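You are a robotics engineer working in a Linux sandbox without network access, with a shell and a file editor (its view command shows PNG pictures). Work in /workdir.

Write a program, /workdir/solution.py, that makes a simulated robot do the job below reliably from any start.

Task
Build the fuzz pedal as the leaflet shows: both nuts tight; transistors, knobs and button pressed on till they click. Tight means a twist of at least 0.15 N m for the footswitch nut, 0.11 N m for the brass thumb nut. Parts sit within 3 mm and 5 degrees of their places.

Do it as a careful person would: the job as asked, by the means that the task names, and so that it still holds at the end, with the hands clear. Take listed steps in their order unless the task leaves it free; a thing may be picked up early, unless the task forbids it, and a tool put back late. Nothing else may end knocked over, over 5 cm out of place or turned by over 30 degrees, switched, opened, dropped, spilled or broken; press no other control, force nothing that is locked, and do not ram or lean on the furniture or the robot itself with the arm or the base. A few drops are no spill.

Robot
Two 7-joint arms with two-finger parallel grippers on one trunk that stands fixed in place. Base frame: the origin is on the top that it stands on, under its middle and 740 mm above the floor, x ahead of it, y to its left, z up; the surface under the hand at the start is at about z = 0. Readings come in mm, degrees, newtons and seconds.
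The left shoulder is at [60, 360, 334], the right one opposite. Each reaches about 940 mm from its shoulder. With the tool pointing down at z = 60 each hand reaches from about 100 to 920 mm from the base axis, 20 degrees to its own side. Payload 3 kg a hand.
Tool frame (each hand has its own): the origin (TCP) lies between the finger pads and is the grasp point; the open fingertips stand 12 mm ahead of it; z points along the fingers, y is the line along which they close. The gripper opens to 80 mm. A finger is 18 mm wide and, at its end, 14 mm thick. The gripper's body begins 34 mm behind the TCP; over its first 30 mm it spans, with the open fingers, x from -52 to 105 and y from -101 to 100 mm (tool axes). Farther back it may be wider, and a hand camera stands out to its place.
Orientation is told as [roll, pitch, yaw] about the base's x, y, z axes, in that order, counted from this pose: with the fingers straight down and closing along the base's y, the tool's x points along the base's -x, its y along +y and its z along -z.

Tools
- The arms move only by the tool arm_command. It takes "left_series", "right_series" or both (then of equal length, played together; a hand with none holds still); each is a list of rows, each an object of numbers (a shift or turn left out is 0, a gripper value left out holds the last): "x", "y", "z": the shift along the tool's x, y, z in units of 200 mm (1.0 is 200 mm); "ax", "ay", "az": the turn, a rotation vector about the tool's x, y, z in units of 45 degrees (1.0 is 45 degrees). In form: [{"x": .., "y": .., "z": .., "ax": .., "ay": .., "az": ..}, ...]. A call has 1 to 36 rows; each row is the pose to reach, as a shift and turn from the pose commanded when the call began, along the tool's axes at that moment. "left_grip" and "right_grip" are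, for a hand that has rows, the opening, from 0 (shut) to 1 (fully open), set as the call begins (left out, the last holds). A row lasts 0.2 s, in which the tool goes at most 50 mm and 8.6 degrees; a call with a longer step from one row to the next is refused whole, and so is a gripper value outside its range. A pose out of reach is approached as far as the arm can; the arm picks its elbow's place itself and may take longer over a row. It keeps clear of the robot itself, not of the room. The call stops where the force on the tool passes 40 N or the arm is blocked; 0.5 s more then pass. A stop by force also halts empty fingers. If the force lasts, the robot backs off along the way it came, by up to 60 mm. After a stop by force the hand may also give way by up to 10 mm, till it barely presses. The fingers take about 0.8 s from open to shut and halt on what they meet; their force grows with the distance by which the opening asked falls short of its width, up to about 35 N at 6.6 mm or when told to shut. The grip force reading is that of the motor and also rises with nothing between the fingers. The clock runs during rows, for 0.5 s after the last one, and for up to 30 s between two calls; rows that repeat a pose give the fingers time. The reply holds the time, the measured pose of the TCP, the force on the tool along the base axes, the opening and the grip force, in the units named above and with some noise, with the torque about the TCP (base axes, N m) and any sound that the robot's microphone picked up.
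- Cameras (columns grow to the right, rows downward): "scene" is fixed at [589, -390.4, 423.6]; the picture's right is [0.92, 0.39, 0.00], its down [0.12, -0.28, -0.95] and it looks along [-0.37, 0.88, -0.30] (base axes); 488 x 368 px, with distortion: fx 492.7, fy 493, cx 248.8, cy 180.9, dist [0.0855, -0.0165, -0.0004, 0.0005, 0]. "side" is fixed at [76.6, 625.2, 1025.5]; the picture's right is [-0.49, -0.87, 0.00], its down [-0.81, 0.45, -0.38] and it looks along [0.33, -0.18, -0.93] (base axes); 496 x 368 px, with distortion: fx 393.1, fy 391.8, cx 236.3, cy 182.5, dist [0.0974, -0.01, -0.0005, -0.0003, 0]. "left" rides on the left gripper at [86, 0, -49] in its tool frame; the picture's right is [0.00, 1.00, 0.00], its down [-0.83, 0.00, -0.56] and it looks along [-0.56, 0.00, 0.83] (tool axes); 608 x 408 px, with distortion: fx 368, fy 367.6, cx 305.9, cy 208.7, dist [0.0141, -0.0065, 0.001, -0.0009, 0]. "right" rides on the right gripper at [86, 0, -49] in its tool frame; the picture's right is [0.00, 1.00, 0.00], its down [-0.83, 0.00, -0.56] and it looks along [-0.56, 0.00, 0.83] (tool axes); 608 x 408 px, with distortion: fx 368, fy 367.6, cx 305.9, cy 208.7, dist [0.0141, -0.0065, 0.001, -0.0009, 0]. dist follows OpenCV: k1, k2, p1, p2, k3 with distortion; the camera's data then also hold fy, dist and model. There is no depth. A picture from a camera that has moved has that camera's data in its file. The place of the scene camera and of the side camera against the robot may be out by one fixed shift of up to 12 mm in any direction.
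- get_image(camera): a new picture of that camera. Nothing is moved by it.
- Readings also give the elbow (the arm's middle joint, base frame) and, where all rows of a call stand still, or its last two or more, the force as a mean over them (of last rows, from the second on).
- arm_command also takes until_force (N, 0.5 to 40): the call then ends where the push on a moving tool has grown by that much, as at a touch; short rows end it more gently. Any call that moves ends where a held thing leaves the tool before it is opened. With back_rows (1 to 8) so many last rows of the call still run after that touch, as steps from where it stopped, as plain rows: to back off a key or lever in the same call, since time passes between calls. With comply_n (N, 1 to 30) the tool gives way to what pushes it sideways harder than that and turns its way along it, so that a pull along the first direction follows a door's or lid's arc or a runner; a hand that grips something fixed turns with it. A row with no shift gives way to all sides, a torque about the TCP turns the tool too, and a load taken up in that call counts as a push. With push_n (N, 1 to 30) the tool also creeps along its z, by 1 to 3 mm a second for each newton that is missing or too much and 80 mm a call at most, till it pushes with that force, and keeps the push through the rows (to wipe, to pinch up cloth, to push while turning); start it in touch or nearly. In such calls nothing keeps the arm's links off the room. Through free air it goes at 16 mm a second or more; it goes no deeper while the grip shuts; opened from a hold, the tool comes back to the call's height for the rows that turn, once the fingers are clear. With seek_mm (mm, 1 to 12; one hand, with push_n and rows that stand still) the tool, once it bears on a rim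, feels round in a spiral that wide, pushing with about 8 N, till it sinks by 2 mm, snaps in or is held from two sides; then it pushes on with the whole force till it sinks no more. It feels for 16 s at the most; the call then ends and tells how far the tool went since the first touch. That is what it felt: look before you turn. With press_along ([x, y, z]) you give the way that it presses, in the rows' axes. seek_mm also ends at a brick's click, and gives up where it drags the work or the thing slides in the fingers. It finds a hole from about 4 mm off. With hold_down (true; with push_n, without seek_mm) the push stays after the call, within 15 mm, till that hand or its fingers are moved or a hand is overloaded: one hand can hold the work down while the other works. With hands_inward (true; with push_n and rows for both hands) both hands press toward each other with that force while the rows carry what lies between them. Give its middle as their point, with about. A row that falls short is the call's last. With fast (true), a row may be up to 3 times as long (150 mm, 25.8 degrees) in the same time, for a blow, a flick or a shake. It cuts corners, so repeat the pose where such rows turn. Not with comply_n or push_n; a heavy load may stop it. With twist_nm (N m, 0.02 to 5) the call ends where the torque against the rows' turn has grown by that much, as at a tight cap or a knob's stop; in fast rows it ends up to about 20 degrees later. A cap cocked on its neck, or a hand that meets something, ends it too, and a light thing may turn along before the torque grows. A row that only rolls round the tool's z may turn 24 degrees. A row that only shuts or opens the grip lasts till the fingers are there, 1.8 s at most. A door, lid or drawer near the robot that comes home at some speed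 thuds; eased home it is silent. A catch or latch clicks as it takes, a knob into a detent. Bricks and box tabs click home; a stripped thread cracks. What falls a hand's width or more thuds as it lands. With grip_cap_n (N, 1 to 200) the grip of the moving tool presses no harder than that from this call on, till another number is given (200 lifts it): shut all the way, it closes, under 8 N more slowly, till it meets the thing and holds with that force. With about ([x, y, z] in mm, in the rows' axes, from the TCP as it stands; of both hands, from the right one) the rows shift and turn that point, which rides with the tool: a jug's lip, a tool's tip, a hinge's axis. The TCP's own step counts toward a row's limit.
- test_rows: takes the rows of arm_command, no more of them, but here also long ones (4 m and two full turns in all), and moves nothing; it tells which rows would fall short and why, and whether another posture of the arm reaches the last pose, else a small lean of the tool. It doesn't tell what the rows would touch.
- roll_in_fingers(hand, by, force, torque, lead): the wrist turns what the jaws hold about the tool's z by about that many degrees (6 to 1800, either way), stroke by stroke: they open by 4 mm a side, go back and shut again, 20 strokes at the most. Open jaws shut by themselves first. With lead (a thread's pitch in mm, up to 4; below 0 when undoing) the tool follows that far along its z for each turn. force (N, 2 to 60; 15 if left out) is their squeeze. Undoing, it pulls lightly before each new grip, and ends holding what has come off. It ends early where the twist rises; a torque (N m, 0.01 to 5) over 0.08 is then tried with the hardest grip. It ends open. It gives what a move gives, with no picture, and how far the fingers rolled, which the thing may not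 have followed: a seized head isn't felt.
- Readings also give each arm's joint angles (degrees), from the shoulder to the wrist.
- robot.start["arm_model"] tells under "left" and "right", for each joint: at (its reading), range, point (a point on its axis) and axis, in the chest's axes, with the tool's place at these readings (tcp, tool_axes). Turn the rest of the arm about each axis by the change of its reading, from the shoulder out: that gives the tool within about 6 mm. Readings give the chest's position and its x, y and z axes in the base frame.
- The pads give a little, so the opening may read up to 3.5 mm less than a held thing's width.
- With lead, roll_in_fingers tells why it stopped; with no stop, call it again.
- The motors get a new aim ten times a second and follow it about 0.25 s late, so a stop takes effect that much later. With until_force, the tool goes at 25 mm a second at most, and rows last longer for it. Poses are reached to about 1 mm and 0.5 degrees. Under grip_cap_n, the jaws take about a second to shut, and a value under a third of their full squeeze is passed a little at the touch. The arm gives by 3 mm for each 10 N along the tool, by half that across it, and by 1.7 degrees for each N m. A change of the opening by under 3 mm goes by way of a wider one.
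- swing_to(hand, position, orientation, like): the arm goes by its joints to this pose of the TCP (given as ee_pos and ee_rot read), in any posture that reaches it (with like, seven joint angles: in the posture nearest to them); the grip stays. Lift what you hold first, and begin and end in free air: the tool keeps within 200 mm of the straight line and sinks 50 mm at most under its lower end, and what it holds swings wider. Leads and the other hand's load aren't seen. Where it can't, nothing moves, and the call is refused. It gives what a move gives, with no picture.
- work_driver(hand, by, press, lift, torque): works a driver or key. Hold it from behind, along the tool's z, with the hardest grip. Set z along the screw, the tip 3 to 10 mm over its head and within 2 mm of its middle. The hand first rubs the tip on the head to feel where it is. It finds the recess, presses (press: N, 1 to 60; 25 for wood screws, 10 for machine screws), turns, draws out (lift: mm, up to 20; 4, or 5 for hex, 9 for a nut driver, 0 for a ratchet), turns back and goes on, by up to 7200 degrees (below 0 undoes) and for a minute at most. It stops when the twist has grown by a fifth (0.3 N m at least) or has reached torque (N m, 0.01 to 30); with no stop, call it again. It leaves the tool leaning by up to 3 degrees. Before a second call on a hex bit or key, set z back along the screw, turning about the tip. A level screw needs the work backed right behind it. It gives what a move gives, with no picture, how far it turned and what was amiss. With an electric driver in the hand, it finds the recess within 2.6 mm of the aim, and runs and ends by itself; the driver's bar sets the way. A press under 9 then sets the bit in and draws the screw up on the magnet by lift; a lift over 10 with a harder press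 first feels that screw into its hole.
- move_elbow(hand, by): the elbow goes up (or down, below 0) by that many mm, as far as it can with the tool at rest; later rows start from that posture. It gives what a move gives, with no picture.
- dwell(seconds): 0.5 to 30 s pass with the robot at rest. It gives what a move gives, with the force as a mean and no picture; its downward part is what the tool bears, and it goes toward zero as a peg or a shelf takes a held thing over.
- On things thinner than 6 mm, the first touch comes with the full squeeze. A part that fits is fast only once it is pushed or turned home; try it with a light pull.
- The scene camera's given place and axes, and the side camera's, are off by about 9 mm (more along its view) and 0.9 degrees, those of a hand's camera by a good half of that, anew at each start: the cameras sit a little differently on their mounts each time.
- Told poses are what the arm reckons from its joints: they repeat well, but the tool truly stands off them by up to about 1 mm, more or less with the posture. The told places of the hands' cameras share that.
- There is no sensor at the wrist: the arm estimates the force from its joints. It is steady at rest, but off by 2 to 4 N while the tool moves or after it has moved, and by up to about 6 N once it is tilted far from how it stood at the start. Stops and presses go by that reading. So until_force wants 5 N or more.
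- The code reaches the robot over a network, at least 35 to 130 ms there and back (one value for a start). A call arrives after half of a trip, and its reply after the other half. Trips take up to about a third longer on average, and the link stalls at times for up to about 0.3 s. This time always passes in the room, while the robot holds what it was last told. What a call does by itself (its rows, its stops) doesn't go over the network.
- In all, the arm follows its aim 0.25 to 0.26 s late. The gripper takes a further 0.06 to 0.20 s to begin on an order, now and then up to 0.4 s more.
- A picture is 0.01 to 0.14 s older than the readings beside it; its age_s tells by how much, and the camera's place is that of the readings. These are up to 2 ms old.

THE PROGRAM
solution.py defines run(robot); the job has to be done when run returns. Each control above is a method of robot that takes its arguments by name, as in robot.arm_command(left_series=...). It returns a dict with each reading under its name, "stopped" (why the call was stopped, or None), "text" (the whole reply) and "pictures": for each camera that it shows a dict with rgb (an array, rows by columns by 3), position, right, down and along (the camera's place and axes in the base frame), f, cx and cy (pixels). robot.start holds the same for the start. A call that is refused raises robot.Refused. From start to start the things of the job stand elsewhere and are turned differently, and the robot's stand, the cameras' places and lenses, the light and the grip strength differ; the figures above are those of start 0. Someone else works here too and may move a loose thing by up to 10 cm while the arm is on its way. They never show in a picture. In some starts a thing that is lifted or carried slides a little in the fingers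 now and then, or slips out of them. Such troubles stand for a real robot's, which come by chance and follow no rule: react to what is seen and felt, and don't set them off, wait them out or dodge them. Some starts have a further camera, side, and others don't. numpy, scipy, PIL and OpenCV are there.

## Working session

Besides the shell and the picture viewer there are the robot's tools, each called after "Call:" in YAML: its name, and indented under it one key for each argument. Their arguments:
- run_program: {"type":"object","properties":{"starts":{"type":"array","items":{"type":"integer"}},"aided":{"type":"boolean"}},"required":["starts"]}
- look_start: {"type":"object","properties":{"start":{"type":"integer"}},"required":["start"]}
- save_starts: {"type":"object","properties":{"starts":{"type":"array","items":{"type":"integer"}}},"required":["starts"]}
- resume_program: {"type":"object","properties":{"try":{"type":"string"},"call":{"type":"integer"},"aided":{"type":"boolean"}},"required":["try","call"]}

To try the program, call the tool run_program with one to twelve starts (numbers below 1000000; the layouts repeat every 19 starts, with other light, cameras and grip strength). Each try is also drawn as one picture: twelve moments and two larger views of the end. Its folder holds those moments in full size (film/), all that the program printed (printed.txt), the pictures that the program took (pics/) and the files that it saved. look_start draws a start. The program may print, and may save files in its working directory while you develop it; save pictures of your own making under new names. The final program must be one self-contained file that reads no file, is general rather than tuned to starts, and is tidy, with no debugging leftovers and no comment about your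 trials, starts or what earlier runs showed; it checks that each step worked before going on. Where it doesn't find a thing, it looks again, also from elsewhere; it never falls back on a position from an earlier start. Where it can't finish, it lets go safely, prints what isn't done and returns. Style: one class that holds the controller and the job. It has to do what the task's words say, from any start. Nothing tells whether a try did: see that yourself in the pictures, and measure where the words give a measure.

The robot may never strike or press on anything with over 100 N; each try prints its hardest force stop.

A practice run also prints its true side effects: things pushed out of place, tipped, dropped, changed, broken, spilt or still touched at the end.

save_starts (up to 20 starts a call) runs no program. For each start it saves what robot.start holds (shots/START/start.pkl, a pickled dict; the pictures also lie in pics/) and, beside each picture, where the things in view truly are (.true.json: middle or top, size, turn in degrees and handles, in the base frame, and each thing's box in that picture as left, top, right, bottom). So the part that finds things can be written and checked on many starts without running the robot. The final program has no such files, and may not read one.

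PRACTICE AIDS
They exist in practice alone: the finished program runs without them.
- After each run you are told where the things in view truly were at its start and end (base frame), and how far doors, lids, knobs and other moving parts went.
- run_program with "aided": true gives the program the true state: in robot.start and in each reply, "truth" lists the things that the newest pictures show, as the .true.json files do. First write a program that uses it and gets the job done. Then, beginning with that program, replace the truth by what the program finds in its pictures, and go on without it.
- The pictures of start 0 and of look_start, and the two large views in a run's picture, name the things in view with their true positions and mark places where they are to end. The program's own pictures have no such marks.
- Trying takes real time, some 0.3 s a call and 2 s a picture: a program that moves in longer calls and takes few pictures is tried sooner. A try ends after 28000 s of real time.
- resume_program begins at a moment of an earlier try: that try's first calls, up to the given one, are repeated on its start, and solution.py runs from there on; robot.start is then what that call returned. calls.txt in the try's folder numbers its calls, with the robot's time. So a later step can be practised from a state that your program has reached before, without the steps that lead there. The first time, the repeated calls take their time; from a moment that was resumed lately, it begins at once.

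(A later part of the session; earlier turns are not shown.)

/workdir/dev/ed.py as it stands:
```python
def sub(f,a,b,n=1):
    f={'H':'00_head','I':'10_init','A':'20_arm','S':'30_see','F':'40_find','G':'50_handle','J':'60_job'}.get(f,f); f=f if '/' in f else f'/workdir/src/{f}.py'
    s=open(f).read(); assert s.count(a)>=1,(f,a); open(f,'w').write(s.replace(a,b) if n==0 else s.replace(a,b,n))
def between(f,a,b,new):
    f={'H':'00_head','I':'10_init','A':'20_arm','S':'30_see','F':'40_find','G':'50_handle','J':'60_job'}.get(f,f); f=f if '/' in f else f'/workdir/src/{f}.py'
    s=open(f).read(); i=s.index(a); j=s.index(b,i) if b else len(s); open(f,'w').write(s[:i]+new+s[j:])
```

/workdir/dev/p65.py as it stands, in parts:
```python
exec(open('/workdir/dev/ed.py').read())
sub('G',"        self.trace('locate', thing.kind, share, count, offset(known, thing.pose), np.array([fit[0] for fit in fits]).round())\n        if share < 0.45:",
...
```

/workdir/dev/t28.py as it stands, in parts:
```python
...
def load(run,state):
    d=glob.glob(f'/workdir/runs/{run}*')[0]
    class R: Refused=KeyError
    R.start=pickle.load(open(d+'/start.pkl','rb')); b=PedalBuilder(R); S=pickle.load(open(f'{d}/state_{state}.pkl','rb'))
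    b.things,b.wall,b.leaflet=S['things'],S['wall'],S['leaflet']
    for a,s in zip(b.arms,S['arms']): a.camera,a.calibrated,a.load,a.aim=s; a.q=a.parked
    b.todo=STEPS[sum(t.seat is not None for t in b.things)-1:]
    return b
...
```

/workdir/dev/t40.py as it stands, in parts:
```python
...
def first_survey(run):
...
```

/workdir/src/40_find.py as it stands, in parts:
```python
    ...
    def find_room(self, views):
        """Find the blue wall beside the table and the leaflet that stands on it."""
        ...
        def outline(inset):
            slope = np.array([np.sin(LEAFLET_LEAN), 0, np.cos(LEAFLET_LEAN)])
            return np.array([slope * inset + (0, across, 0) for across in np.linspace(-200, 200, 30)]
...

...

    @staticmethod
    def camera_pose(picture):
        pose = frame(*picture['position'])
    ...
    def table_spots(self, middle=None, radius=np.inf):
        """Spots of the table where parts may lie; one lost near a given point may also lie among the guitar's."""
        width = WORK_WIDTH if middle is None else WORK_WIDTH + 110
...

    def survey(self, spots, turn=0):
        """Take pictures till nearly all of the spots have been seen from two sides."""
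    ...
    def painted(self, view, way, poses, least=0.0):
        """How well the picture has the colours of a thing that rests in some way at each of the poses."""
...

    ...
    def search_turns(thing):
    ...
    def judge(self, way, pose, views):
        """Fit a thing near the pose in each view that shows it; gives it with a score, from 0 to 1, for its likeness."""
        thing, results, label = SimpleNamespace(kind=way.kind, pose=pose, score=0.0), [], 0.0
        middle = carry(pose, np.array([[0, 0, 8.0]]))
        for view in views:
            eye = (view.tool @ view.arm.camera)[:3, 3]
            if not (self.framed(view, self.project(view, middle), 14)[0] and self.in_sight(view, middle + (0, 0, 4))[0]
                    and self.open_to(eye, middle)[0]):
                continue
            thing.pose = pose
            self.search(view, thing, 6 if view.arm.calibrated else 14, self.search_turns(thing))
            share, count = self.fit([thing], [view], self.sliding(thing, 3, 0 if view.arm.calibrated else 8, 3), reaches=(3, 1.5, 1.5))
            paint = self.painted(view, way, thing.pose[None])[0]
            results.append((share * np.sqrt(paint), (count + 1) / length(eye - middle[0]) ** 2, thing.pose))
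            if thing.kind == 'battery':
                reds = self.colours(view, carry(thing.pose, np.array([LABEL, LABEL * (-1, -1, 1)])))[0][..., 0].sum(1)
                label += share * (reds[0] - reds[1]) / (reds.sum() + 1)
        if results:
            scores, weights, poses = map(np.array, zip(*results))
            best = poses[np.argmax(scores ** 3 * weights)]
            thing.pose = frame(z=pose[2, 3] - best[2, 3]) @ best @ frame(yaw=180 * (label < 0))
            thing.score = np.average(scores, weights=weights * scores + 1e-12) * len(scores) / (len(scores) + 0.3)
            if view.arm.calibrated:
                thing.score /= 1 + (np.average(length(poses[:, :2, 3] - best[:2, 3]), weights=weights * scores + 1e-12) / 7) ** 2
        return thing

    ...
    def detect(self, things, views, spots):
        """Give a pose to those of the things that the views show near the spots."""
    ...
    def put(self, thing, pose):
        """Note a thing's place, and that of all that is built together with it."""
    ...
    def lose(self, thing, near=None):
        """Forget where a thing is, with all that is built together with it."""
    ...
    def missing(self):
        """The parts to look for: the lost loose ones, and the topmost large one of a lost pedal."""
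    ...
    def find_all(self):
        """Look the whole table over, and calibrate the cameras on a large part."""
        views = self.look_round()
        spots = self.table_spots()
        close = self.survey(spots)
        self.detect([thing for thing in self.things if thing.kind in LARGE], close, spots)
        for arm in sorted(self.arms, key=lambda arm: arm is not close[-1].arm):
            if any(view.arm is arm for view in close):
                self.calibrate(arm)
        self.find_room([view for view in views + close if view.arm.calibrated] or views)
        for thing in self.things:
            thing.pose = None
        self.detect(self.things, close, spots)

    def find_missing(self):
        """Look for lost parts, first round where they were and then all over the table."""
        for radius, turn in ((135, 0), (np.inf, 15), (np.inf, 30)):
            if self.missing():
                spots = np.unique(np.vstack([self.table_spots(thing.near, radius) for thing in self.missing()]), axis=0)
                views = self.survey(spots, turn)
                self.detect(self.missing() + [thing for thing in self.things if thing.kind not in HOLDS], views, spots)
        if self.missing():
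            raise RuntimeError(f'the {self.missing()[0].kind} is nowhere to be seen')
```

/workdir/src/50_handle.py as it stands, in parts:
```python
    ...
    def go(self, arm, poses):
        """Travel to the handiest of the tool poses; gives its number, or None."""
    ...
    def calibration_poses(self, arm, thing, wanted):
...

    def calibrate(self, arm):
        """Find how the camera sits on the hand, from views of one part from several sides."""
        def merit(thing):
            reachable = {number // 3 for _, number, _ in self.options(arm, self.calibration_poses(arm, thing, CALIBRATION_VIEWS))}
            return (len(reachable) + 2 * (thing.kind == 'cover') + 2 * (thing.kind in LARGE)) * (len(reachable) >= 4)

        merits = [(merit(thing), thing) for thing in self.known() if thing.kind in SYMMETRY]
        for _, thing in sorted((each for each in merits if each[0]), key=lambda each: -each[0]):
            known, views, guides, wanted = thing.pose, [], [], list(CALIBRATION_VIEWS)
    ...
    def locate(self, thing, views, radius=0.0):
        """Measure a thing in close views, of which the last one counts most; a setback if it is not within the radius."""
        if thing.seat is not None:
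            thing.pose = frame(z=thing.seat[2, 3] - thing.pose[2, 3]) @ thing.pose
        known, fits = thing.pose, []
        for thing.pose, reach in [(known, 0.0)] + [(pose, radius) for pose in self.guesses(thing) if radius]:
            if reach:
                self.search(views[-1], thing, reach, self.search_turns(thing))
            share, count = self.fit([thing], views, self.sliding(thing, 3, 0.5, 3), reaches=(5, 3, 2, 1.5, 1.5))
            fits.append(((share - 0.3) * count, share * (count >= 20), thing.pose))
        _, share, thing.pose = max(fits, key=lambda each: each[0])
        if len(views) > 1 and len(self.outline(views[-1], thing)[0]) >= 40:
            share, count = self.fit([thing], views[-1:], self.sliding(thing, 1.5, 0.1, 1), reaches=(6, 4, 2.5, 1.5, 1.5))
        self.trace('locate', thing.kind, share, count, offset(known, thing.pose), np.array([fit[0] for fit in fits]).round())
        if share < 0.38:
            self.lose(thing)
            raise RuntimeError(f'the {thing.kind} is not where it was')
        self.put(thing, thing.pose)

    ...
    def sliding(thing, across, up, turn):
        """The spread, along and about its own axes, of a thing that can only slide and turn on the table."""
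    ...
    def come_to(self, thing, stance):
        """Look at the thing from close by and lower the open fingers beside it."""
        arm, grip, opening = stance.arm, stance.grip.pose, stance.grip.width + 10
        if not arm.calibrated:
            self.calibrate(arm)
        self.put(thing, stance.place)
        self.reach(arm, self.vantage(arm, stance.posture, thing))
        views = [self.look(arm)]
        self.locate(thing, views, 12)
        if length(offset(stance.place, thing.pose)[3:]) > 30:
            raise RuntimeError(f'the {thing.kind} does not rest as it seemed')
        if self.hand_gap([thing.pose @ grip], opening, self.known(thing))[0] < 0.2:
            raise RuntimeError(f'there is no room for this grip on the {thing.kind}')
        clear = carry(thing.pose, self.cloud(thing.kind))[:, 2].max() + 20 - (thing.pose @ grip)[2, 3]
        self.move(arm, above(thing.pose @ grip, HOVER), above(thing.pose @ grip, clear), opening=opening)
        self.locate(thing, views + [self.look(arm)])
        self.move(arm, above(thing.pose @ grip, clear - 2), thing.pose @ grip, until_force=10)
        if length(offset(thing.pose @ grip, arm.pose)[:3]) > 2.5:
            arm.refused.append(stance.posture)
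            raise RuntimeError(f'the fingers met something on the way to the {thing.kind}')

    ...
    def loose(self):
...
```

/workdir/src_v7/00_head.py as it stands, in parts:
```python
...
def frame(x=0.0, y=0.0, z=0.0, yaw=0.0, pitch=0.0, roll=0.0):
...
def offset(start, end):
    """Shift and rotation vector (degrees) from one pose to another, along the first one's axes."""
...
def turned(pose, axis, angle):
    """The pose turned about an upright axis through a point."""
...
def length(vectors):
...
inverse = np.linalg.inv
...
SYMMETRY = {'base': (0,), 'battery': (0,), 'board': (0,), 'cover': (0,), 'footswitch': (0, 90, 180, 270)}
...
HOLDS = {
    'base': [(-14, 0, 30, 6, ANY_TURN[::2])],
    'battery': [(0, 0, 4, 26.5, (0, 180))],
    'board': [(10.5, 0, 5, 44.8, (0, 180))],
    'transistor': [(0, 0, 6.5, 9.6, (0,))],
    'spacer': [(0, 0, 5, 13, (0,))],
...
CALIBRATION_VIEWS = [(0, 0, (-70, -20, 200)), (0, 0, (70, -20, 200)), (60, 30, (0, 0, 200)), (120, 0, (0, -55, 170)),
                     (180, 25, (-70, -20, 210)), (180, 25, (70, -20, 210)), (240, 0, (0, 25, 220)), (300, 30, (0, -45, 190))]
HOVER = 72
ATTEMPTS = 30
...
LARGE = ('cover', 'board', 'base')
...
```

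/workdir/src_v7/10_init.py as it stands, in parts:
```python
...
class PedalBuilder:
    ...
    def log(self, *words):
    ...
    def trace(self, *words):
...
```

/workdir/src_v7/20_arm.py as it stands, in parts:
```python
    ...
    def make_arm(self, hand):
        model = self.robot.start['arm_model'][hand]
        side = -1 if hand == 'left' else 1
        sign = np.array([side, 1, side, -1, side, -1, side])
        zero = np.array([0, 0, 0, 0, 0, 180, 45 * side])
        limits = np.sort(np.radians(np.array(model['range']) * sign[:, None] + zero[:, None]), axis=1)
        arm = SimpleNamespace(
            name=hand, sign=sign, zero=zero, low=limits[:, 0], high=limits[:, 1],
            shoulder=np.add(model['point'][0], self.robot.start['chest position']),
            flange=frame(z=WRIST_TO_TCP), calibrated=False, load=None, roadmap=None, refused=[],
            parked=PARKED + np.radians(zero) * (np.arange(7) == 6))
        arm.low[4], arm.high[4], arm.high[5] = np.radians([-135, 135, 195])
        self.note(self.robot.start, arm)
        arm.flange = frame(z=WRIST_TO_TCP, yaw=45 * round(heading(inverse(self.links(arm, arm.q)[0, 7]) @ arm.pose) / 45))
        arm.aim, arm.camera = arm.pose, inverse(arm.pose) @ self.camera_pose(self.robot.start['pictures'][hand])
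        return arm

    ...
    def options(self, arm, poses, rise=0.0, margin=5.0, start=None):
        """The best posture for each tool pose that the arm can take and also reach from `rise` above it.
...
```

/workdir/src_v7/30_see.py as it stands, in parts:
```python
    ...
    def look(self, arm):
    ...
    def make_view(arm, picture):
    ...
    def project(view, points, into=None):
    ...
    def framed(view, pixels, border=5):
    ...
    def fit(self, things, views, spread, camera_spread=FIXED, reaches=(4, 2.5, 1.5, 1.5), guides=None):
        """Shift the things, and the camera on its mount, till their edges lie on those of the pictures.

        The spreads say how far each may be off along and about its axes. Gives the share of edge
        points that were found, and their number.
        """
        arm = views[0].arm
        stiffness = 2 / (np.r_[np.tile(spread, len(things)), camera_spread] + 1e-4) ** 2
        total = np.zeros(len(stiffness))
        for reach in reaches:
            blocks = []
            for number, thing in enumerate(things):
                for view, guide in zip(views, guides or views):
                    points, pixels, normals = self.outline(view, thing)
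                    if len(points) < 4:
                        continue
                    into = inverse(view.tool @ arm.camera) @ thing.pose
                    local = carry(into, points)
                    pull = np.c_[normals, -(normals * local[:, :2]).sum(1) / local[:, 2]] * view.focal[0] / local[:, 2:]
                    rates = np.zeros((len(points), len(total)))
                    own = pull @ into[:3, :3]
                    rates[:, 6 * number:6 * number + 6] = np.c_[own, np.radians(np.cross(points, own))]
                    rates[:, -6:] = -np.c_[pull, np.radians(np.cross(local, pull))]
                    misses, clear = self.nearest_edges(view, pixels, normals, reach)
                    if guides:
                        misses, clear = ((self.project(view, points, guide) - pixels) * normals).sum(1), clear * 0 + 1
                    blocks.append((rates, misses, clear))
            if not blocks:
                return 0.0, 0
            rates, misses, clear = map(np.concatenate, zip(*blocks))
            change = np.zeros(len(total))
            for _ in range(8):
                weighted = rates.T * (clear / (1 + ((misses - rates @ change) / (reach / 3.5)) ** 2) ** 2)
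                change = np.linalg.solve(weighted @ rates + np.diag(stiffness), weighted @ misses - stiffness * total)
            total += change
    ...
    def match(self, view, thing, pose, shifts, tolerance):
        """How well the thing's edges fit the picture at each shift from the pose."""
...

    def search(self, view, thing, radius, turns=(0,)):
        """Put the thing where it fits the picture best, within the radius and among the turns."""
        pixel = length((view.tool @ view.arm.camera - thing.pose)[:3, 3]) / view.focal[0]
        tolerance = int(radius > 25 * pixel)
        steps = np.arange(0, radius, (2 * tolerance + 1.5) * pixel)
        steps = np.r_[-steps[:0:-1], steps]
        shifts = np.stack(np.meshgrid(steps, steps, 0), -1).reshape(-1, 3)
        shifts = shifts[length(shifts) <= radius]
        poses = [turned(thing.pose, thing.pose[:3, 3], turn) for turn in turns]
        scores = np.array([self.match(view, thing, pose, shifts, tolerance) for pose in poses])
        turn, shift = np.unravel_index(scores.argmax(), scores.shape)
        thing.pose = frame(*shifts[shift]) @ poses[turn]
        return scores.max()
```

View /workdir/pics/s.png

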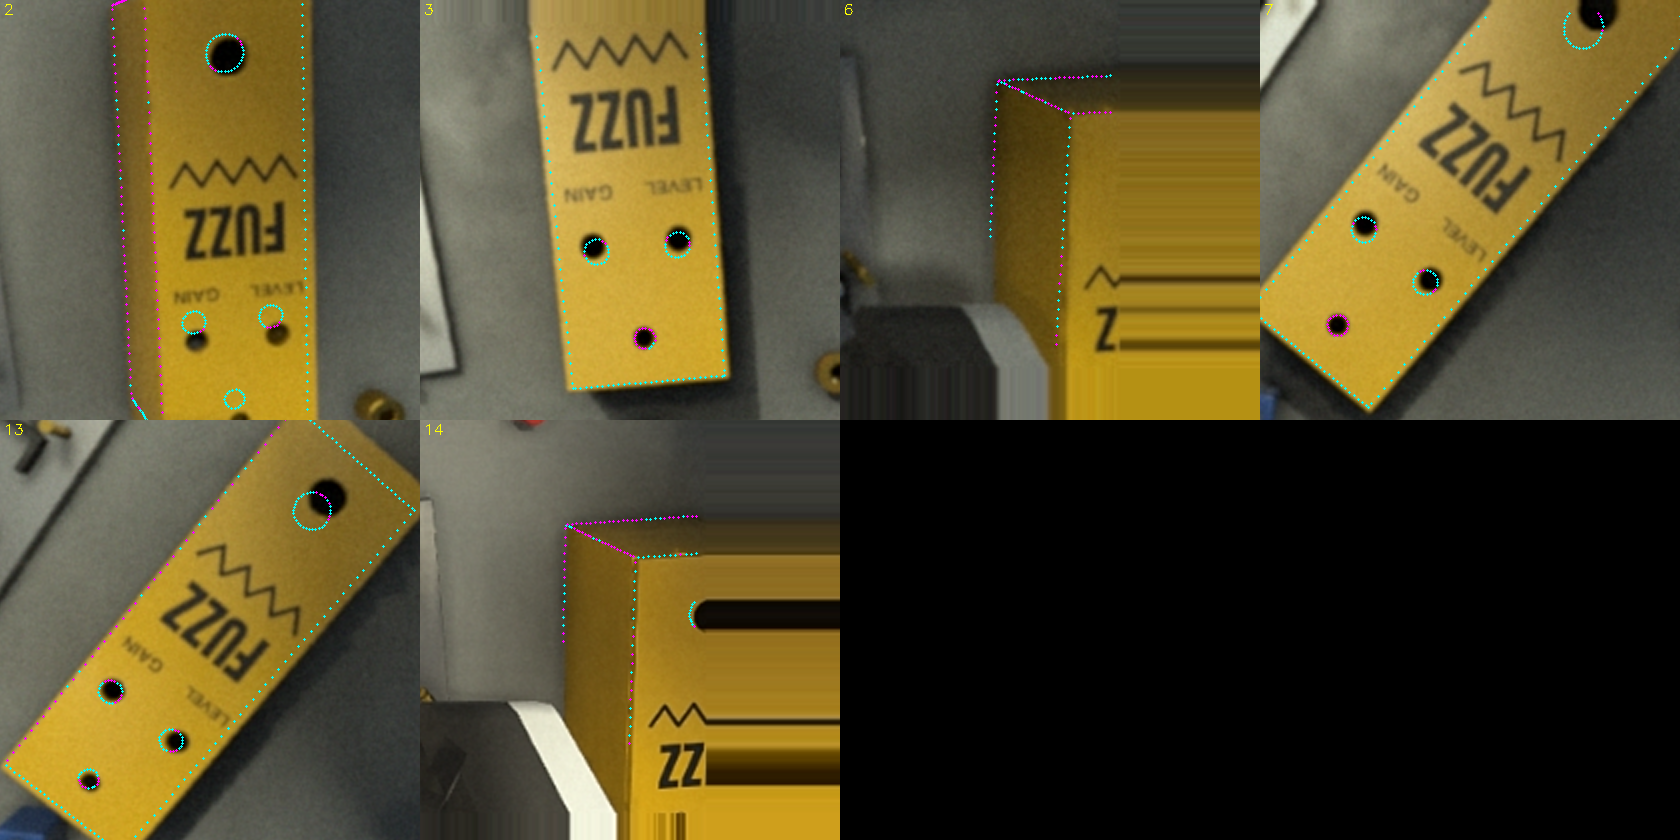

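```bash
cd /workdir && python3 - <<'E'
exec(open('dev/ed.py').read())
between('S','    def search(self',None,'''    def search(self, view, thing, radius, turns=(0,), depths=(0,)):
        """Put the thing where it fits the picture best: within the radius, among the turns and the shifts along the view."""
        camera = view.tool @ view.arm.camera
        pixel = length((camera - thing.pose)[:3, 3]) / view.focal[0]
        tolerance = int(radius > 25 * pixel)
        steps = np.arange(0, radius, (2 * tolerance + 1.5) * pixel)
        steps = np.r_[-steps[:0:-1], steps]
        shifts = np.stack(np.meshgrid(steps, steps, 0), -1).reshape(-1, 3)
        shifts = shifts[length(shifts) <= radius]
        poses = [frame(*camera[:3, 2] * depth) @ turned(thing.pose, thing.pose[:3, 3], turn) for turn in turns for depth in depths]
        scores = np.array([self.match(view, thing, pose, shifts, tolerance) for pose in poses])
        number, shift = np.unravel_index(scores.argmax(), scores.shape)
        thing.pose = frame(*shifts[shift]) @ poses[number]
''')
sub('S','''                for view, guide in zip(views, guides or views):
                    points, pixels, normals = self.outline(view, thing)
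                    if len(points) < 4:
                        continue
''','''                for view in (view for view in views if not guides or (number, id(view)) in guides):
                    points, pixels, normals = self.outline(view, thing)
                    if len(points) < 4:
                        continue
''')
sub('S','''                        misses, clear = ((self.project(view, points, guide) - pixels) * normals).sum(1), clear * 0 + 1
''','''                        misses = ((self.project(view, points, guides[number, id(view)]) - pixels) * normals).sum(1)
                        clear = np.ones(len(points))
''')
sub('S','''        The spreads say how far each may be off along and about its axes. Gives the share of edge
        points that were found, and their number.
''','''        The spreads say how far each may be off along and about its axes. Guides, poses of the things as the
        camera saw them, stand in for the pictures. Gives the share of edge points that were found, and their number.
''')
between('G','    def calibrate(self','    @staticmethod\n    def guesses','''    def align(self, things, views):
        """Fit each thing in each view by itself, then shift the camera till the views agree; False if they do not."""
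        arm, camera, known, guides = views[0].arm, views[0].arm.camera, [thing.pose for thing in things], {}
        for number, thing in enumerate(things):
            for view in (view for view in views if len(self.outline(view, thing)[0]) > 120):
                self.search(view, thing, 28, (-4, 0, 4), CAMERA_ERRORS)
                share, count = self.fit([thing], [view], (8, 8, 8, 0.7, 0.7, 3), reaches=(10, 6, 4, 2.5, 1.5))
                if share > 0.65 and count > 120:
                    guides[number, id(view)] = inverse(view.tool @ camera) @ thing.pose
                thing.pose = known[number]
        tools = {id(view): view.tool for view in views}
        sides = [[tools[key][:3, 1] for each, key in guides if each == number] for number in range(len(things))]
        if not any(len(each) >= 4 and length(np.mean(each, 0)) < 0.85 for each in sides):
            return False
        self.fit(things, views, (20, 20, 0, 0, 0, 5), (8, 8, 8, 1, 1, 1), (160, 60, 20, 12), guides)
        errors = [offset(things[number].pose, tools[key] @ arm.camera @ guide) for (number, key), guide in guides.items()]
        self.trace('calibrated', arm.name, [len(each) for each in sides], np.median(length(np.array(errors)[:, :3])), offset(camera, arm.camera))
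        if np.median(length(np.array(errors)[:, :3])) < 3:
            return True
        arm.camera = camera
        for thing, pose in zip(things, known):
            thing.pose = pose
        return False

    def calibrate(self, arm, earlier=()):
        """Find how the camera sits on the hand, from earlier views and from new ones all round a large part."""
        def merit(thing):
            reachable = {number // 3 for _, number, _ in self.options(arm, self.calibration_poses(arm, thing, CALIBRATION_VIEWS))}
            return len(reachable) + 2 * (thing.kind == 'cover') + 2 * (thing.kind in LARGE)

        things, views = [thing for thing in self.known() if thing.kind in SYMMETRY], [view for view in earlier if view.arm is arm]
        for target in sorted(things, key=merit, reverse=True)[:3]:
            wanted = list(CALIBRATION_VIEWS)
            while wanted and (number := self.go(arm, self.calibration_poses(arm, target, wanted))) is not None:
                wanted.pop(number // 3)
                views.append(self.look(arm))
            if views and self.align(things, views):
                arm.calibrated, arm.misses = True, 0
                return

''')
sub('H','HOVER = 72','CAMERA_ERRORS = (-24, -16, -8, 0, 8, 16, 24)\nHOVER = 72')
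sub('F','''            self.search(view, thing, 6 if view.arm.calibrated else 14, self.search_turns(thing))
            share, count = self.fit([thing], [view], self.sliding(thing, 3, 0 if view.arm.calibrated else 8, 3), reaches=(3, 1.5, 1.5))
            paint = self.painted(view, way, thing.pose[None])[0]
            results.append((share * np.sqrt(paint), (count + 1) / length(eye - middle[0]) ** 2, thing.pose))
''','''            rough = not view.arm.calibrated
            self.search(view, thing, 6 + 12 * rough, self.search_turns(thing), CAMERA_ERRORS if rough and thing.kind in LARGE else (0,))
            share, count = self.fit([thing], [view], self.sliding(thing, 3, 8 * rough, 3), reaches=(3 + 3 * rough, 2, 1.5))
            paint = self.painted(view, way, thing.pose[None])[0]
            grounded = frame(*along * (pose[2, 3] - thing.pose[2, 3]) / along[2]) @ thing.pose
            results.append((share * np.sqrt(paint), (count + 1) / length(eye - middle[0]) ** 2, grounded))
''')
sub('F','''            eye = (view.tool @ view.arm.camera)[:3, 3]
            if not (self.framed(view, self.project(view, middle), 14)[0]''','''            along, eye = (view.tool @ view.arm.camera)[:3, 2:].T
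            if not (self.framed(view, self.project(view, middle), 14)[0]''')
sub('F','''            thing.pose = frame(z=pose[2, 3] - best[2, 3]) @ best @ frame(yaw=180 * (label < 0))
''','''            thing.pose = best @ frame(yaw=180 * (label < 0))
''')
sub('F','''            if view.arm.calibrated:
                thing.score /=''','''            if all(view.arm.calibrated for view in views):
                thing.score /=''')
sub('F','''                self.calibrate(arm)
        self.find_room([view for view in views + close if view.arm.calibrated] or views)''','''                self.calibrate(arm, close)
        self.find_room(views + close)''')
sub('A','calibrated=False, load=None','calibrated=False, misses=0, load=None')
E
grep -n "self.search(" src/*.py
cat > dev/t42.py <<'E'
__name__='x'; exec(open('/workdir/dev/t40.py').read())
for d in sorted(sum([glob.glob(f'/workdir/runs/{r}*') for r in sys.argv[1:]],[])):
    run=d.split('/')[-1]; b,room,close=first_survey(run); spots=b.table_spots(); t0=time.time(); log=[]
    b.trace=lambda *w: log.append(w)
    b.detect([t for t in b.things if t.kind in LARGE],close,spots)
    print(run,f'{time.time()-t0:.0f}s',[(w[1],round(float(w[2]),2),offset([t for t in b.true if t.kind==w[1]][0].pose,frame(*w[3],w[4]))[[0,1,5]].round().tolist()) for w in log])
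    L=open(d+'/trace.txt').read(); last=max(int(x) for x in re.findall(r'p(\d+)\] room',L)); extra=[]
    for i in range(close[-1].n+1,last+1):
        s=pickle.load(open(f'{d}/shot_{i:03d}.pkl','rb')); arm=b.arms[s['arm']=='right']; arm.pose=s['pose']; arm.gap=s['gap']; extra.append(b.make_view(arm,s['pic']))
    for k,arm in enumerate(b.arms):
        for name,views in (('survey',close),('all',close+extra)):
            views=[v for v in views if v.arm is arm]; arm.camera=b.cams0[k]; things=b.known(); known=[t.pose for t in things]; log.clear(); t0=time.time()
            if not views: continue
            ok=b.align(things,views)
            print('   ',arm.name,name,len(views),ok,log and (log[0][2],round(float(log[0][3]),1),log[0][4].round(1)),'vs old',offset(b.cams1[k],arm.camera).round(1) if k in b.cams1 else None,f'{time.time()-t0:.0f}s',flush=True)
            for t,p in zip(things,known): t.pose=p
E
(python3 dev/t42.py 063_start169 063_start164 063_start152 063_start158 063_start161 063_start162 > /tmp/a.txt & python3 dev/t42.py 063_start163 063_start165 063_start166 063_start167 063_start168 063_start170 > /tmp/b.txt; wait); cat /tmp/a.txt /tmp/b.txt
```

```text
src/40_find.py:217:            self.search(view, thing, 6 + 12 * rough, self.search_turns(thing), CAMERA_ERRORS if rough and thing.kind in LARGE else (0,))
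src/50_handle.py:26:                self.search(view, thing, 28, (-4, 0, 4), CAMERA_ERRORS)
src/50_handle.py:78:                self.search(views[-1], thing, reach, self.search_turns(thing))
063_start152 20s [('cover', 0.78, [-3.0, 2.0, 0.0]), ('base', 0.71, [-2.0, -2.0, -0.0]), ('board', 0.7, [2.0, -2.0, 0.0])]
    left survey 10 True ([3, 6, 5], 1.1, array([-0.2,  3.7, -6.7,  0.2, -0.2, -0.3])) vs old [ 0.2 -0.4  0.5 -0.  -0.1  0.3] 2s
    left all 16 True ([7, 6, 11], 0.8, array([-0.5,  4.3, -6.8,  0.3, -0.2, -0.3])) vs old [-0.1  0.2  0.4  0.1 -0.   0.3] 4s
    right survey 2 False [] vs old None 0s
    right all 2 False [] vs old None 0s
063_start158 22s [('cover', 0.85, [0.0, 6.0, -0.0]), ('base', 0.81, [1.0, 6.0, -1.0]), ('board', 0.67, [4.0, 3.0, -0.0])]
    left survey 12 True ([8, 8, 7], 0.7, array([-0.5, -4.3,  7.5,  0.1,  0.2, -0.2])) vs old [ 0.5  0.9  0.1  0.2 -0.1 -0. ] 4s
    left all 20 True ([16, 13, 10], 0.6, array([-0.8, -4.7,  7.6,  0. ,  0.2, -0.2])) vs old [ 0.2  0.5  0.2  0.2 -0.1 -0. ] 8s
063_start161 25s [('cover', 0.82, [3.0, -0.0, -0.0]), ('board', 0.7, [1.0, 4.0, -0.0]), ('base', 0.65, [3.0, 4.0, 0.0])]
    left survey 10 True ([5, 8, 7], 0.6, array([ 1. , -1.7,  6. ,  0.4,  0.2,  0.1])) vs old [-0.8 -0.   0.2 -0.   0.2  0. ] 3s
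    left all 18 True ([5, 16, 10], 0.7, array([ 1.1, -1.9,  6. ,  0.4,  0.2,  0.1])) vs old [-0.7 -0.3  0.2 -0.1  0.2  0. ] 5s
    right survey 3 False [] vs old [ 2.3  0.4 -9.3 -0.2  0.5 -0.5] 0s
    right all 10 True ([4, 8, 7], 0.4, array([-2.6, -0.3,  9.2,  0.2, -0.5,  0.5])) vs old [-0.1  0.2 -0.1  0.   0.   0. ] 3s
063_start162 29s [('cover', 0.77, [5.0, -1.0, 0.0]), ('base', 0.62, [-2.0, -6.0, 0.0]), ('board', 0.54, [0.0, 6.0, -0.0])]
    left survey 12 True ([6, 6, 7], 1.7, array([-0.3,  4.3, -1.2,  0.2,  0.9,  0.4])) vs old [ 0.5  0.2  0.2  0.1 -0.  -0.1] 5s
    left all 20 True ([6, 8, 15], 1.0, array([-0.6,  4.1, -1. ,  0.2,  0.9,  0.4])) vs old [ 0.2  0.1  0.4  0.1 -0.  -0.1] 7s
063_start164 20s [('cover', 0.85, [-1.0, 0.0, 0.0]), ('board', 0.6, [-4.0, -3.0, -0.0]), ('base', 0.52, [0.0, 1.0, -1.0])]
    left survey 7 False [] vs old [-0.7 -6.  -5.8  0.2  0.2  0.2] 2s
    left all 15 True ([9, 3, 11], 1.3, array([ 1.2,  3.9, 10.2, -0.1, -0.3, -0.3])) vs old [ 0.6 -2.1  4.5  0.1 -0.1 -0.1] 7s
    right survey 3 False [] vs old [ -3.2   0.7 -13.7   0.    0.6   0.3] 1s
    right all 11 True ([10, 1, 5], 0.4, array([ 3.2, -0.7, 13.4, -0.1, -0.6, -0.2])) vs old [ 0.1  0.  -0.3 -0.  -0.   0.1] 4s
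063_start169 21s [('cover', 0.75, [3.0, -4.0, -0.0]), ('board', 0.6, [-4.0, 2.0, 0.0]), ('base', 0.55, [3.0, -4.0, -0.0])]
    left survey 12 True ([6, 3, 4], 0.9, array([ 2.6, -4. , 15.4,  0.1,  0.2,  0.2])) vs old None 2s
    left all 12 True ([6, 3, 4], 0.9, array([ 2.6, -4. , 15.4,  0.1,  0.2,  0.2])) vs old None 2s
    right survey 2 False [] vs old [-1.8  4.2 -4.7  0.3  0.1  0.2] 0s
    right all 9 True ([8, 0, 4], 0.4, array([ 1.6, -3.9,  5.1, -0.1, -0. , -0.2])) vs old [-0.1  0.2  0.4  0.1  0.  -0.1] 3s
063_start163 27s [('cover', 0.85, [3.0, 2.0, -1.0]), ('base', 0.7, [-1.0, 3.0, -0.0]), ('board', 0.67, [1.0, -5.0, -0.0])]
    left survey 10 True ([7, 5, 6], 0.6, array([-2.4, -1.4, 11.3,  0.4,  0.3, -0.3])) vs old [ 0.8  1.3  0.7  0.2 -0.3 -0.1] 4s
    left all 18 True ([15, 8, 10], 0.7, array([-2.2, -2.6, 11.2,  0.2,  0.2, -0.3])) vs old [ 1.   0.1  0.6  0.1 -0.3 -0.1] 7s
    right survey 3 False [] vs old [ 1.  -2.2 -2.   0.   0.  -0.2] 0s
    right all 11 True ([9, 3, 6], 0.6, array([-1.6,  1.9,  2.3, -0. ,  0.1,  0.3])) vs old [-0.6 -0.2  0.3 -0.   0.2  0. ] 4s
063_start165 24s [('cover', 0.78, [1.0, -0.0, -0.0]), ('base', 0.67, [1.0, -1.0, 0.0]), ('board', 0.63, [-1.0, 0.0, 0.0])]
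    left survey 10 True ([7, 6, 6], 0.7, array([-1.1, -2. , -5.9, -0.3,  0.3,  0.2])) vs old [ 0.6 -1.1 -0.4 -0.2 -0.1  0.1] 3s
    left all 18 True ([13, 14, 6], 0.5, array([-2. , -1.2, -5.8, -0.2,  0.4,  0.2])) vs old [-0.2 -0.3 -0.3 -0.1  0.1  0. ] 7s
    right survey 1 False [] vs old [-1.7  1.2 -5.1  0.5  0.3 -0.5] 0s
    right all 9 True ([9, 6, 5], 0.6, array([ 2.4, -1.2,  5.3, -0.5, -0.4,  0.4])) vs old [ 0.7 -0.1  0.2 -0.  -0.2 -0.1] 4s
063_start166 26s [('cover', 0.75, [1.0, -3.0, 1.0]), ('base', 0.72, [3.0, -1.0, 1.0]), ('board', 0.61, [-4.0, -0.0, 0.0])]
    left survey 9 True ([6, 4, 7], 1.1, array([2.1, 2.8, 5.1, 0.7, 0. , 0.6])) vs old [ 0.7 -0.2 -0.  -0.1 -0.1 -0.1] 3s
    left all 17 True ([14, 5, 10], 0.8, array([1.5, 3.1, 5. , 0.8, 0.1, 0.7])) vs old [ 0.2  0.1 -0.2  0.  -0.   0. ] 10s
    right survey 6 True ([4, 4, 2], 1.1, array([ 4.5,  0.7, -3.8, -0. , -0.3,  0.3])) vs old [ 1.9  1.4  0.6  0.2 -0.4 -0.2] 3s
    right all 14 True ([12, 5, 5], 0.6, array([ 3.2, -1. , -3.9, -0.3, -0.1,  0.4])) vs old [ 0.5 -0.3  0.5 -0.  -0.1 -0.1] 6s
063_start167 29s [('cover', 0.84, [5.0, 2.0, -1.0]), ('base', 0.7, [-5.0, 1.0, 0.0]), ('board', 0.61, [-4.0, -2.0, -0.0])]
    left survey 9 False [] vs old [ 3.9 -4.9  4.8 -0.4  0.   0.2] 2s
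    left all 17 True ([13, 11, 10], 0.5, array([-4. ,  5.1, -4.7,  0.4, -0. , -0.1])) vs old [-0.2  0.1  0.1  0.   0.   0. ] 10s
    right survey 3 False [] vs old [ 5.4  4.1 11.5 -0.2 -0.1 -0.2] 1s
    right all 10 True ([7, 3, 9], 0.3, array([ -5.2,  -3.6, -11.4,   0.3,   0.1,   0.1])) vs old [ 0.3  0.5  0.1  0.1 -0.1 -0.1] 5s
063_start168 23s [('base', 0.71, [-5.0, -2.0, 0.0]), ('cover', 0.7, [4.0, 1.0, 1.0]), ('board', 0.67, [-3.0, 3.0, 0.0])]
    left survey 10 True ([4, 5, 4], 1.1, array([ 5. , -2.6,  6.5, -0.1,  0.1,  0.5])) vs old [ 0.1 -1.   0.5 -0.1  0.1  0.2] 2s
    left all 18 True ([4, 13, 4], 0.9, array([ 4.4, -2. ,  6.6,  0. ,  0.1,  0.5])) vs old [-0.5 -0.4  0.5 -0.   0.1  0.2] 4s
    right survey 1 False [] vs old [ 1.9  2.4  0.7 -0.4  0.3 -0.1] 0s
    right all 9 True ([1, 9, 0], 0.4, array([-2.2, -3. , -0.5,  0.2, -0.2,  0.1])) vs old [-0.3 -0.6  0.2 -0.1  0.1 -0. ] 2s
063_start170 17s [('cover', 0.84, [-4.0, 2.0, 0.0]), ('base', 0.68, [2.0, -3.0, -0.0]), ('board', 0.64, [-5.0, 2.0, 0.0])]
    left survey 11 True ([5, 4, 4], 0.5, array([ 0.5,  5. ,  3.8,  0.3,  0.3, -0. ])) vs old [ 0.7 -0.7  0.3 -0.1 -0.1 -0.1] 2s
    left all 16 True ([5, 4, 9], 0.6, array([-0.4,  5.6,  3.6,  0.4,  0.5,  0. ])) vs old [-0.2 -0.1  0.1 -0.   0.1 -0.1] 3s
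    right survey 2 False [] vs old None 0s
    right all 2 False [] vs old None 0s
```

```bash
cd /workdir && python3 - <<'E'
exec(open('dev/ed.py').read())
sub('G','''        if share < 0.38:
            self.lose(thing)
''','''        arm.misses = arm.misses + 1 if share < 0.38 else arm.misses * (len(views) == 1)
        if share < 0.38:
            self.lose(thing)
''')
sub('G','''        known, fits = thing.pose, []
        for thing.pose, reach in''','''        arm, known, fits = views[0].arm, thing.pose, []
        for thing.pose, reach in''')
sub('G','''        if not arm.calibrated:
            self.calibrate(arm)
        self.put(thing, stance.place)''','''        if not arm.calibrated or arm.misses > 2:
            self.calibrate(arm)
        self.put(thing, stance.place)''')
between('F','    def find_missing',None,'''    def find_missing(self):
        """Look for lost parts: round where they were, all over the table, and at last as if no loose part were known."""
        for radius, turn, afresh in ((135, 0, False), (np.inf, 15, False), (np.inf, 30, True)):
            if self.missing():
                for thing in self.loose() * afresh:
                    self.lose(thing)
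                spots = np.unique(np.vstack([self.table_spots(thing.near, radius) for thing in self.missing()]), axis=0)
                views = self.survey(spots, turn)
                self.detect(self.missing() + [thing for thing in self.things if thing.kind not in HOLDS], views, spots)
        if self.missing():
            raise RuntimeError(f'the {self.missing()[0].kind} is nowhere to be seen')
''')
E
grep -n "" runs/063_start170/trace.txt | sed -n '/STEP cover/,/STEP thumb/p' | cut -c1-260 | head -70
```

```text
225:[461s #313 p88] ==== STEP cover
226:[461s #313 p88] pick cover left 7.01 [   0.      0.     34.98   -0.   -140.     -0.  ]
227:[467s #315 p89] locate cover 0.97 217 [ 0.43  0.11  0.18  0.   -0.   -0.11] [145. 145.]
228:[469s #317 p90] locate cover 0.98 118 [ 0.02 -0.06 -0.12  0.   -0.    0.08] [224.]
229:[471s #318 p90] SETBACK the fingers met something on the way to the cover
230:[473s #320 p90] pick cover left 8.60 [   0.      0.     34.98   -0.   -140.     -0.  ]
231:[480s #322 p91] locate cover 0.94 217 [-0.53  0.61  0.07  0.   -0.   -0.03] [140. 139.]
232:[482s #324 p92] locate cover 0.85 117 [-0.01 -0.07  0.02  0.   -0.   -0.02] [209.]
233:[484s #325 p92]   > arm_command {'until_force': 10} stopped in row 2 (left hand): the force on the tool passed its limit at 40 N (the readings are from after the stop); the commanded pose is now the measured one | stops so far: 1, the hardest at 40 N
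234:[484s #325 p92] SETBACK the fingers met something on the way to the cover
235:[487s #327 p92] pick cover left 8.44 [   0.      0.     34.98   -0.   -140.     -0.  ]
236:[494s #328 p92] swing ended elsewhere left [ 117.   28.  -72. -138.   43.   99.  -45.] [ 115.   25.  -69. -138.   41.  101.  -42.]
237:[495s #330 p93] locate cover 0.94 217 [-0.15  0.26  0.06  0.   -0.   -0.05] [140. 140.]
238:[497s #332 p94] locate cover 0.93 117 [-0.01 -0.31 -0.02  0.   -0.    0.13] [214.]
239:[500s #333 p94] SETBACK the fingers met something on the way to the cover
240:[502s #335 p94] pick cover left 10.66 [   0.      0.     34.35   -0.   -160.     -0.  ]
241:[514s #340 p95] locate cover 0.97 210 [ 0.01 -0.54 -0.11 -0.   -0.   -0.08] [141. 140.]
242:[516s #342 p96] locate cover 0.90 108 [ 0.14  0.26  0.05  0.   -0.   -0.03] [186.]
243:[520s #344 p96] gripped [-0.04 -0.31 -0.47  0.02 -0.1  -0.05] 55.90 [ 2.  -1.   2.3]
244:[520s #345 p96]     true in hand [ 0.3 -0.2 -0.6] tilt 0 yaw 0
245:[520s #345 p97] in hand 0.80 71 [ 0.01 -0.41 -0.34  0.   -0.    0.12]
246:[530s #352 p97] pick cover left 12.72 [ 34.   0.  32. 180.  -0.   0.]
247:[537s #355 p98] locate cover 0.95 322 [ 0.36  0.32  0.2  -0.    0.    0.05] [209. 209.]
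248:[539s #357 p99] locate cover 0.81 219 [ 0.1  -0.03  0.02 -0.    0.   -0.09] [309.]
249:[542s #359 p99] gripped [ 0.54 -0.03 -0.38 -0.2   0.1  -0.01] 55.90 [ 0.7 -1.   1. ]
250:[542s #360 p99]     true in hand [-0.5 -0.2 -0.6] tilt 0 yaw 1
251:[542s #360 p100] in hand 0.78 145 [-0.11  0.11 -0.02 -0.   -0.    0.06]
252:[545s #363 p100]     true in hand [0.4 0.8 0.5] tilt 0 yaw 0
253:[545s #363 p101] locate base 0.75 211 [0.23 0.54 0.14 0.   0.   0.08] [93. 95.]
254:[545s #363 p101] grip cover 0.69 0.70 0.19 [-0.12  0.06  0.   -0.    0.09  0.  ]
255:[547s #365 p101]     true in hand [-0.1  0.2  0.2] tilt 0 yaw 0
256:[547s #365 p102] locate base 0.56 80 [-0.45 -0.13  0.12  0.    0.    0.2 ] [117.]
257:[547s #365 p102] grip cover 0.81 0.80 0.15 [-0.09  0.06 -0.06 -0.    0.03  0.  ]
258:[550s #368 p102] over [  0.48   0.77 -65.08   0.1    0.1   -0.23]
259:[556s #369 p102] down 7 [ 0.86  0.24  0.02  0.1   0.1  -0.23] [ 2.1 -0.2  2. ]
260:[559s #373 p103] confirm cover 0.92 258 [ 0.75 -0.25 -0.08  0.    0.    0.3 ]
261:[559s #373 p103]     true seat cover [-0.4 -0.5] foot 6.00 want 6.12 tilt 0
262:[559s #373 p103] saved 373
263:[559s #373 p103] ==== STEP thumb nut
```

```bash
cd /workdir && grep -n "" runs/063_start161/trace.txt | sed -n '/STEP footswitch$/,/STEP cover/p' | cut -c1-220 | head -60; grep -n "" runs/063_start167/trace.txt | sed -n '/STEP battery/,/STEP board/p' | cut -c1-160 | head -70
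```

```text
164:[394s #252 p90] ==== STEP footswitch
165:[394s #252 p90] pick footswitch left 3.58 [  0.   0.  22.   0. 180.   0.]
166:[403s #257 p91] locate footswitch 0.68 201 [-0.54  0.46 -0.   -0.   -0.   -0.26] [75. 77.]
167:[405s #259 p92] locate footswitch 0.62 202 [-0.01  0.19 -0.14  0.   -0.    0.52] [132.]
168:[409s #261 p92] gripped [ 0.4   0.53 -0.54  0.    0.1  -0.15] 19.40 [-1.4  0.7  0.9]
169:[409s #262 p92]     true in hand [-0.1  0.3 -0.4] tilt 0 yaw -179
170:[409s #262 p93] in hand 0.91 26 [ 0.    0.68  0.49  0.    0.   -0.19]
171:[412s #265 p93]     true in hand [ 2.  -0.9 12. ] tilt 7 yaw -179
172:[412s #265 p94] locate base 0.83 623 [ 0.66  0.61 -0.07 -0.    0.   -0.3 ] [326. 327.]
173:[412s #265 p94] grip footswitch 0.20 0.48 10.83 [-1.37  0.03 -9.3   0.02 -4.06 -0.  ]
174:[412s #265 p94] SETBACK the footswitch has slid in the fingers
175:[417s #266 p94] swing ended elsewhere left [ -61.    7.   -9. -146.    3.  154.  103.] [ -57.    7.  -14. -146.    4.  153.  102.]
176:[418s #267 p94] swing ended elsewhere left [ -62.   12.   -8. -146.    5.  158.  102.] [ -57.   12.  -13. -146.    7.  158.  100.]
177:[421s #270 p94] SETBACK the footswitch could not be put down
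178:[423s #271 p94] swing ended elsewhere left [ -61.    9.  -14. -144.    5.  153.  145.] [ -57.    9.  -18. -144.    6.  153.  144.]
179:[441s #285 p94] SETBACK the footswitch could not be put down
180:[444s #286 p94] swing ended elsewhere left [ -61.    7.   -9. -147.    2.  154.   63.] [ -57.    7.  -12. -147.    4.  154.   62.]
181:[462s #300 p94] SETBACK the footswitch could not be put down
182:[471s #304 p94] swing ended elsewhere left [ -32.    8.   -9. -122.    9.  124.   -1.] [ -36.    7.   -5. -122.    8.  124.   -0.]
183:[474s #306 p95] swing ended elsewhere left [ -60.   -6.   10. -138.   -6.  127.  -91.] [ -57.   -6.    6. -139.   -7.  128.  -91.]
184:[474s #307 p96] survey 2 ['l', 'l'] [ 0  5 88]
185:[474s #307 p96] found footswitch 0.50 [395.01 -64.84   0.  ] 90.64 1
186:[474s #307 p96] pick footswitch left 3.97 [  0.   0.  22.   0. 180.   0.]
187:[482s #309 p97] locate footswitch 0.73 200 [ 0.19  0.5  -0.01 -0.   -0.    0.05] [85. 85.]
188:[484s #311 p98] locate footswitch 0.65 202 [ 0.08 -0.1   0.18 -0.   -0.   -0.27] [152.]
189:[487s #313 p98] gripped [ 0.12  0.7   0.08  0.   -0.1   0.13] 19.70 [-0.4  1.4  0.9]
190:[487s #314 p98]     true in hand [ 0.4  0.6 -0.1] tilt 0 yaw 0
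191:[487s #314 p99] in hand 0.84 26 [ 0.    0.92  0.45 -0.    0.   -0.22]
192:[493s #318 p99]     true in hand [ 0.2  0.2 -0.4] tilt 1 yaw 0
193:[493s #318 p100] locate base 0.89 508 [-0.25 -0.13  0.43 -0.    0.   -0.16] [298. 298.]
194:[493s #318 p100] grip footswitch 0.96 0.73 0.04 [ 0.01  0.04 -0.01  0.   -0.   -0.  ]
195:[496s #320 p100]     true in hand [ 0.  -0.  -0.1] tilt 1 yaw 0
196:[496s #320 p101] locate base 0.55 178 [ 0.03  0.02  0.64 -0.    0.    0.5 ] [319.]
197:[496s #320 p101] grip footswitch 0.85 0.85 0.06 [ 0.02  0.03 -0.03 -0.   -0.06  0.  ]
198:[498s #322 p101] over [-0.4   0.41 -9.99  0.1  -0.   -0.06]
199:[499s #323 p101] down 7 [-0.79  0.2  -5.39  0.1  -0.   -0.06] [-1.6  0.3  1.4]
200:[502s #326 p101] down 7 [ 0.16  0.14 -5.19  0.1  -0.   -0.06] [-1.6  0.3  0. ]
201:[504s #329 p101] down 7 [-0.62 -0.28  0.11  0.2  -0.   -0.16] [0.2 1.5 0.3]
202:[508s #333 p102] confirm footswitch 0.71 179 [ 0.19  0.02  0.18 -0.   -0.    0.16]
203:[508s #333 p102]     true seat footswitch [ 0.  -0.3] foot 18.00 want 18.64 tilt 0
204:[508s #333 p102] saved 333
205:[508s #333 p102] ==== STEP cover
31:[117s #70 p28] ==== STEP battery
32:[117s #70 p28] pick battery right 3.08 [  0.   0.  16. 180.  -0.   0.]
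33:[151s #73 p29] locate battery 0.87 98 [ 0.07  0.54 -0.08 -0.   -0.    0.23] [56. 56.]
34:[152s #75 p30] locate battery 0.72 98 [-0.17  0.01 -0.12  0.   -0.    0.  ] [103.]
35:[155s #77 p30] gripped [-0.08  0.5   0.2   0.1  -0.1  -0.14] 25.90 [ 2.  -0.4  1.3]
36:[155s #78 p30]     true in hand [-0.2  0.5 -0.5] tilt 0 yaw 0
37:[155s #78 p31] in hand 0.85 49 [-0.   -0.18 -0.29  0.    0.    0.06]
38:[161s #82 p31]     true in hand [ 0.1  0.8 -0.4] tilt 0 yaw -1
39:[161s #82 p32] locate base 0.80 976 [ 0.41 -0.05  0.33  0.    0.   -0.08] [487. 487.]
40:[161s #82 p32] grip battery 0.87 0.90 0.40 [ 0.11 -0.12  0.14  0.   -0.54 -0.  ]
41:[163s #84 p32]     true in hand [ 0.5  0.6 -0.1] tilt 0 yaw -1
42:[163s #84 p33] locate base 0.73 430 [ 0.16  0.08  0.17  0.    0.   -0.01] [661.]
43:[163s #84 p33] grip battery 0.73 0.75 1.93 [ 1.14 -0.05  0.01  0.01 -3.62 -0.01]
44:[165s #86 p33] over [  0.32   0.28 -10.43   0.2   -0.2    0.37]
45:[166s #87 p33] down 7 [ 0.62 -0.12 -7.83  0.2  -0.2   0.37] [0.9 1.2 0.8]
46:[169s #89 p33] down 7 [ 0.72 -0.42 -7.43 -0.1   0.2  -0.13] [-0.4  1.3  0.5]
47:[172s #93 p33] down 7 [-1.58 -0.3  -7.63 -0.1  -0.2   0.07] [0.3 0.7 1.1]
48:[174s #95 p33] down 7 [ 0.33  0.89 -7.53 -0.1  -0.2   0.17] [-0.5  0.3  1.7]
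49:[177s #98 p33] down 7 [ 0.41 -1.81 -7.53 -0.1   0.2  -0.23] [-0.5 -0.8  0.6]
50:[179s #100 p33] down 7 [ 1.33  1.08 -7.64 -0.1   0.2  -0.23] [-0.2 -0.4  0.9]
51:[182s #102 p33] down 7 [-1.09 -1.4  -7.73  0.2  -0.2   0.27] [ 0.7 -1.   2.6]
52:[184s #105 p33] down 7 [ 1.31 -1.02 -7.53 -0.1   0.1  -0.23] [-0.6 -0.5  2.4]
53:[188s #109 p33] down 7 [-1.77  1.31 -7.53  0.1  -0.2  -0.23] [-0.1  0.4  1.2]
54:[190s #111 p33] down 7 [ 2.22 -0.53 -7.54  0.1  -0.2   0.27] [-0.3  0.3  0.9]
55:[194s #115 p33] down 7 [-2.78 -0.28 -7.53 -0.2   0.2  -0.23] [ 1.3 -0.6  0.3]
56:[194s #115 p33] SETBACK the battery did not go in
57:[205s #122 p33] pick battery right 3.91 [  0.   0.  16. 180.  -0.   0.]
58:[219s #124 p34] locate battery 0.92 98 [-0.03  0.04 -0.09  0.   -0.   -0.2 ] [60. 60.]
59:[220s #126 p35] locate battery 0.66 98 [-0.06  0.17  0.07  0.   -0.    0.04] [88.]
60:[223s #128 p35] gripped [ 0.33  0.46  0.47  0.1  -0.   -0.1 ] 25.90 [1.5 1.3 1.1]
61:[223s #129 p35]     true in hand [-0.1  0.7 -0.5] tilt 0 yaw 0
62:[223s #129 p36] in hand 0.81 47 [-0.01 -0.16  0.01  0.   -0.    0.07]
63:[228s #133 p36]     true in hand [ 0.1  0.  -0.1] tilt 0 yaw 0
64:[228s #133 p37] locate base 0.81 970 [-0.07 -0.16  0.24  0.    0.   -0.06] [495. 495.]
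65:[228s #133 p37] grip battery 0.96 0.89 0.74 [ 0.17 -0.07  0.52  0.    0.38 -0.  ]
66:[230s #135 p37]     true in hand [-0.3  0.2 -0.3] tilt 0 yaw 0
67:[230s #135 p38] locate base 0.79 429 [-0.12  0.18 -0.02  0.    0.    0.05] [668.]
68:[230s #135 p38] grip battery 0.88 0.82 2.49 [ 1.02 -0.07 -0.46  0.   -4.22 -0.01]
69:[232s #136 p38] over [ -0.39  -0.19 -11.6   -0.     0.1    0.21]
70:[234s #137 p38] down 7 [-0.09 -0.38 -0.1  -0.    0.1   0.21] [-0.3 -1.   2.1]
71:[237s #141 p39] confirm battery 0.70 82 [ 0.56  0.62 -0.07 -0.    0.   -0.48]
72:[237s #141 p39]     true seat battery [-0.5 -0.1] foot 6.00 want 5.98 tilt 0
73:[237s #141 p39] saved 141
74:[237s #141 p39] ==== STEP board
```

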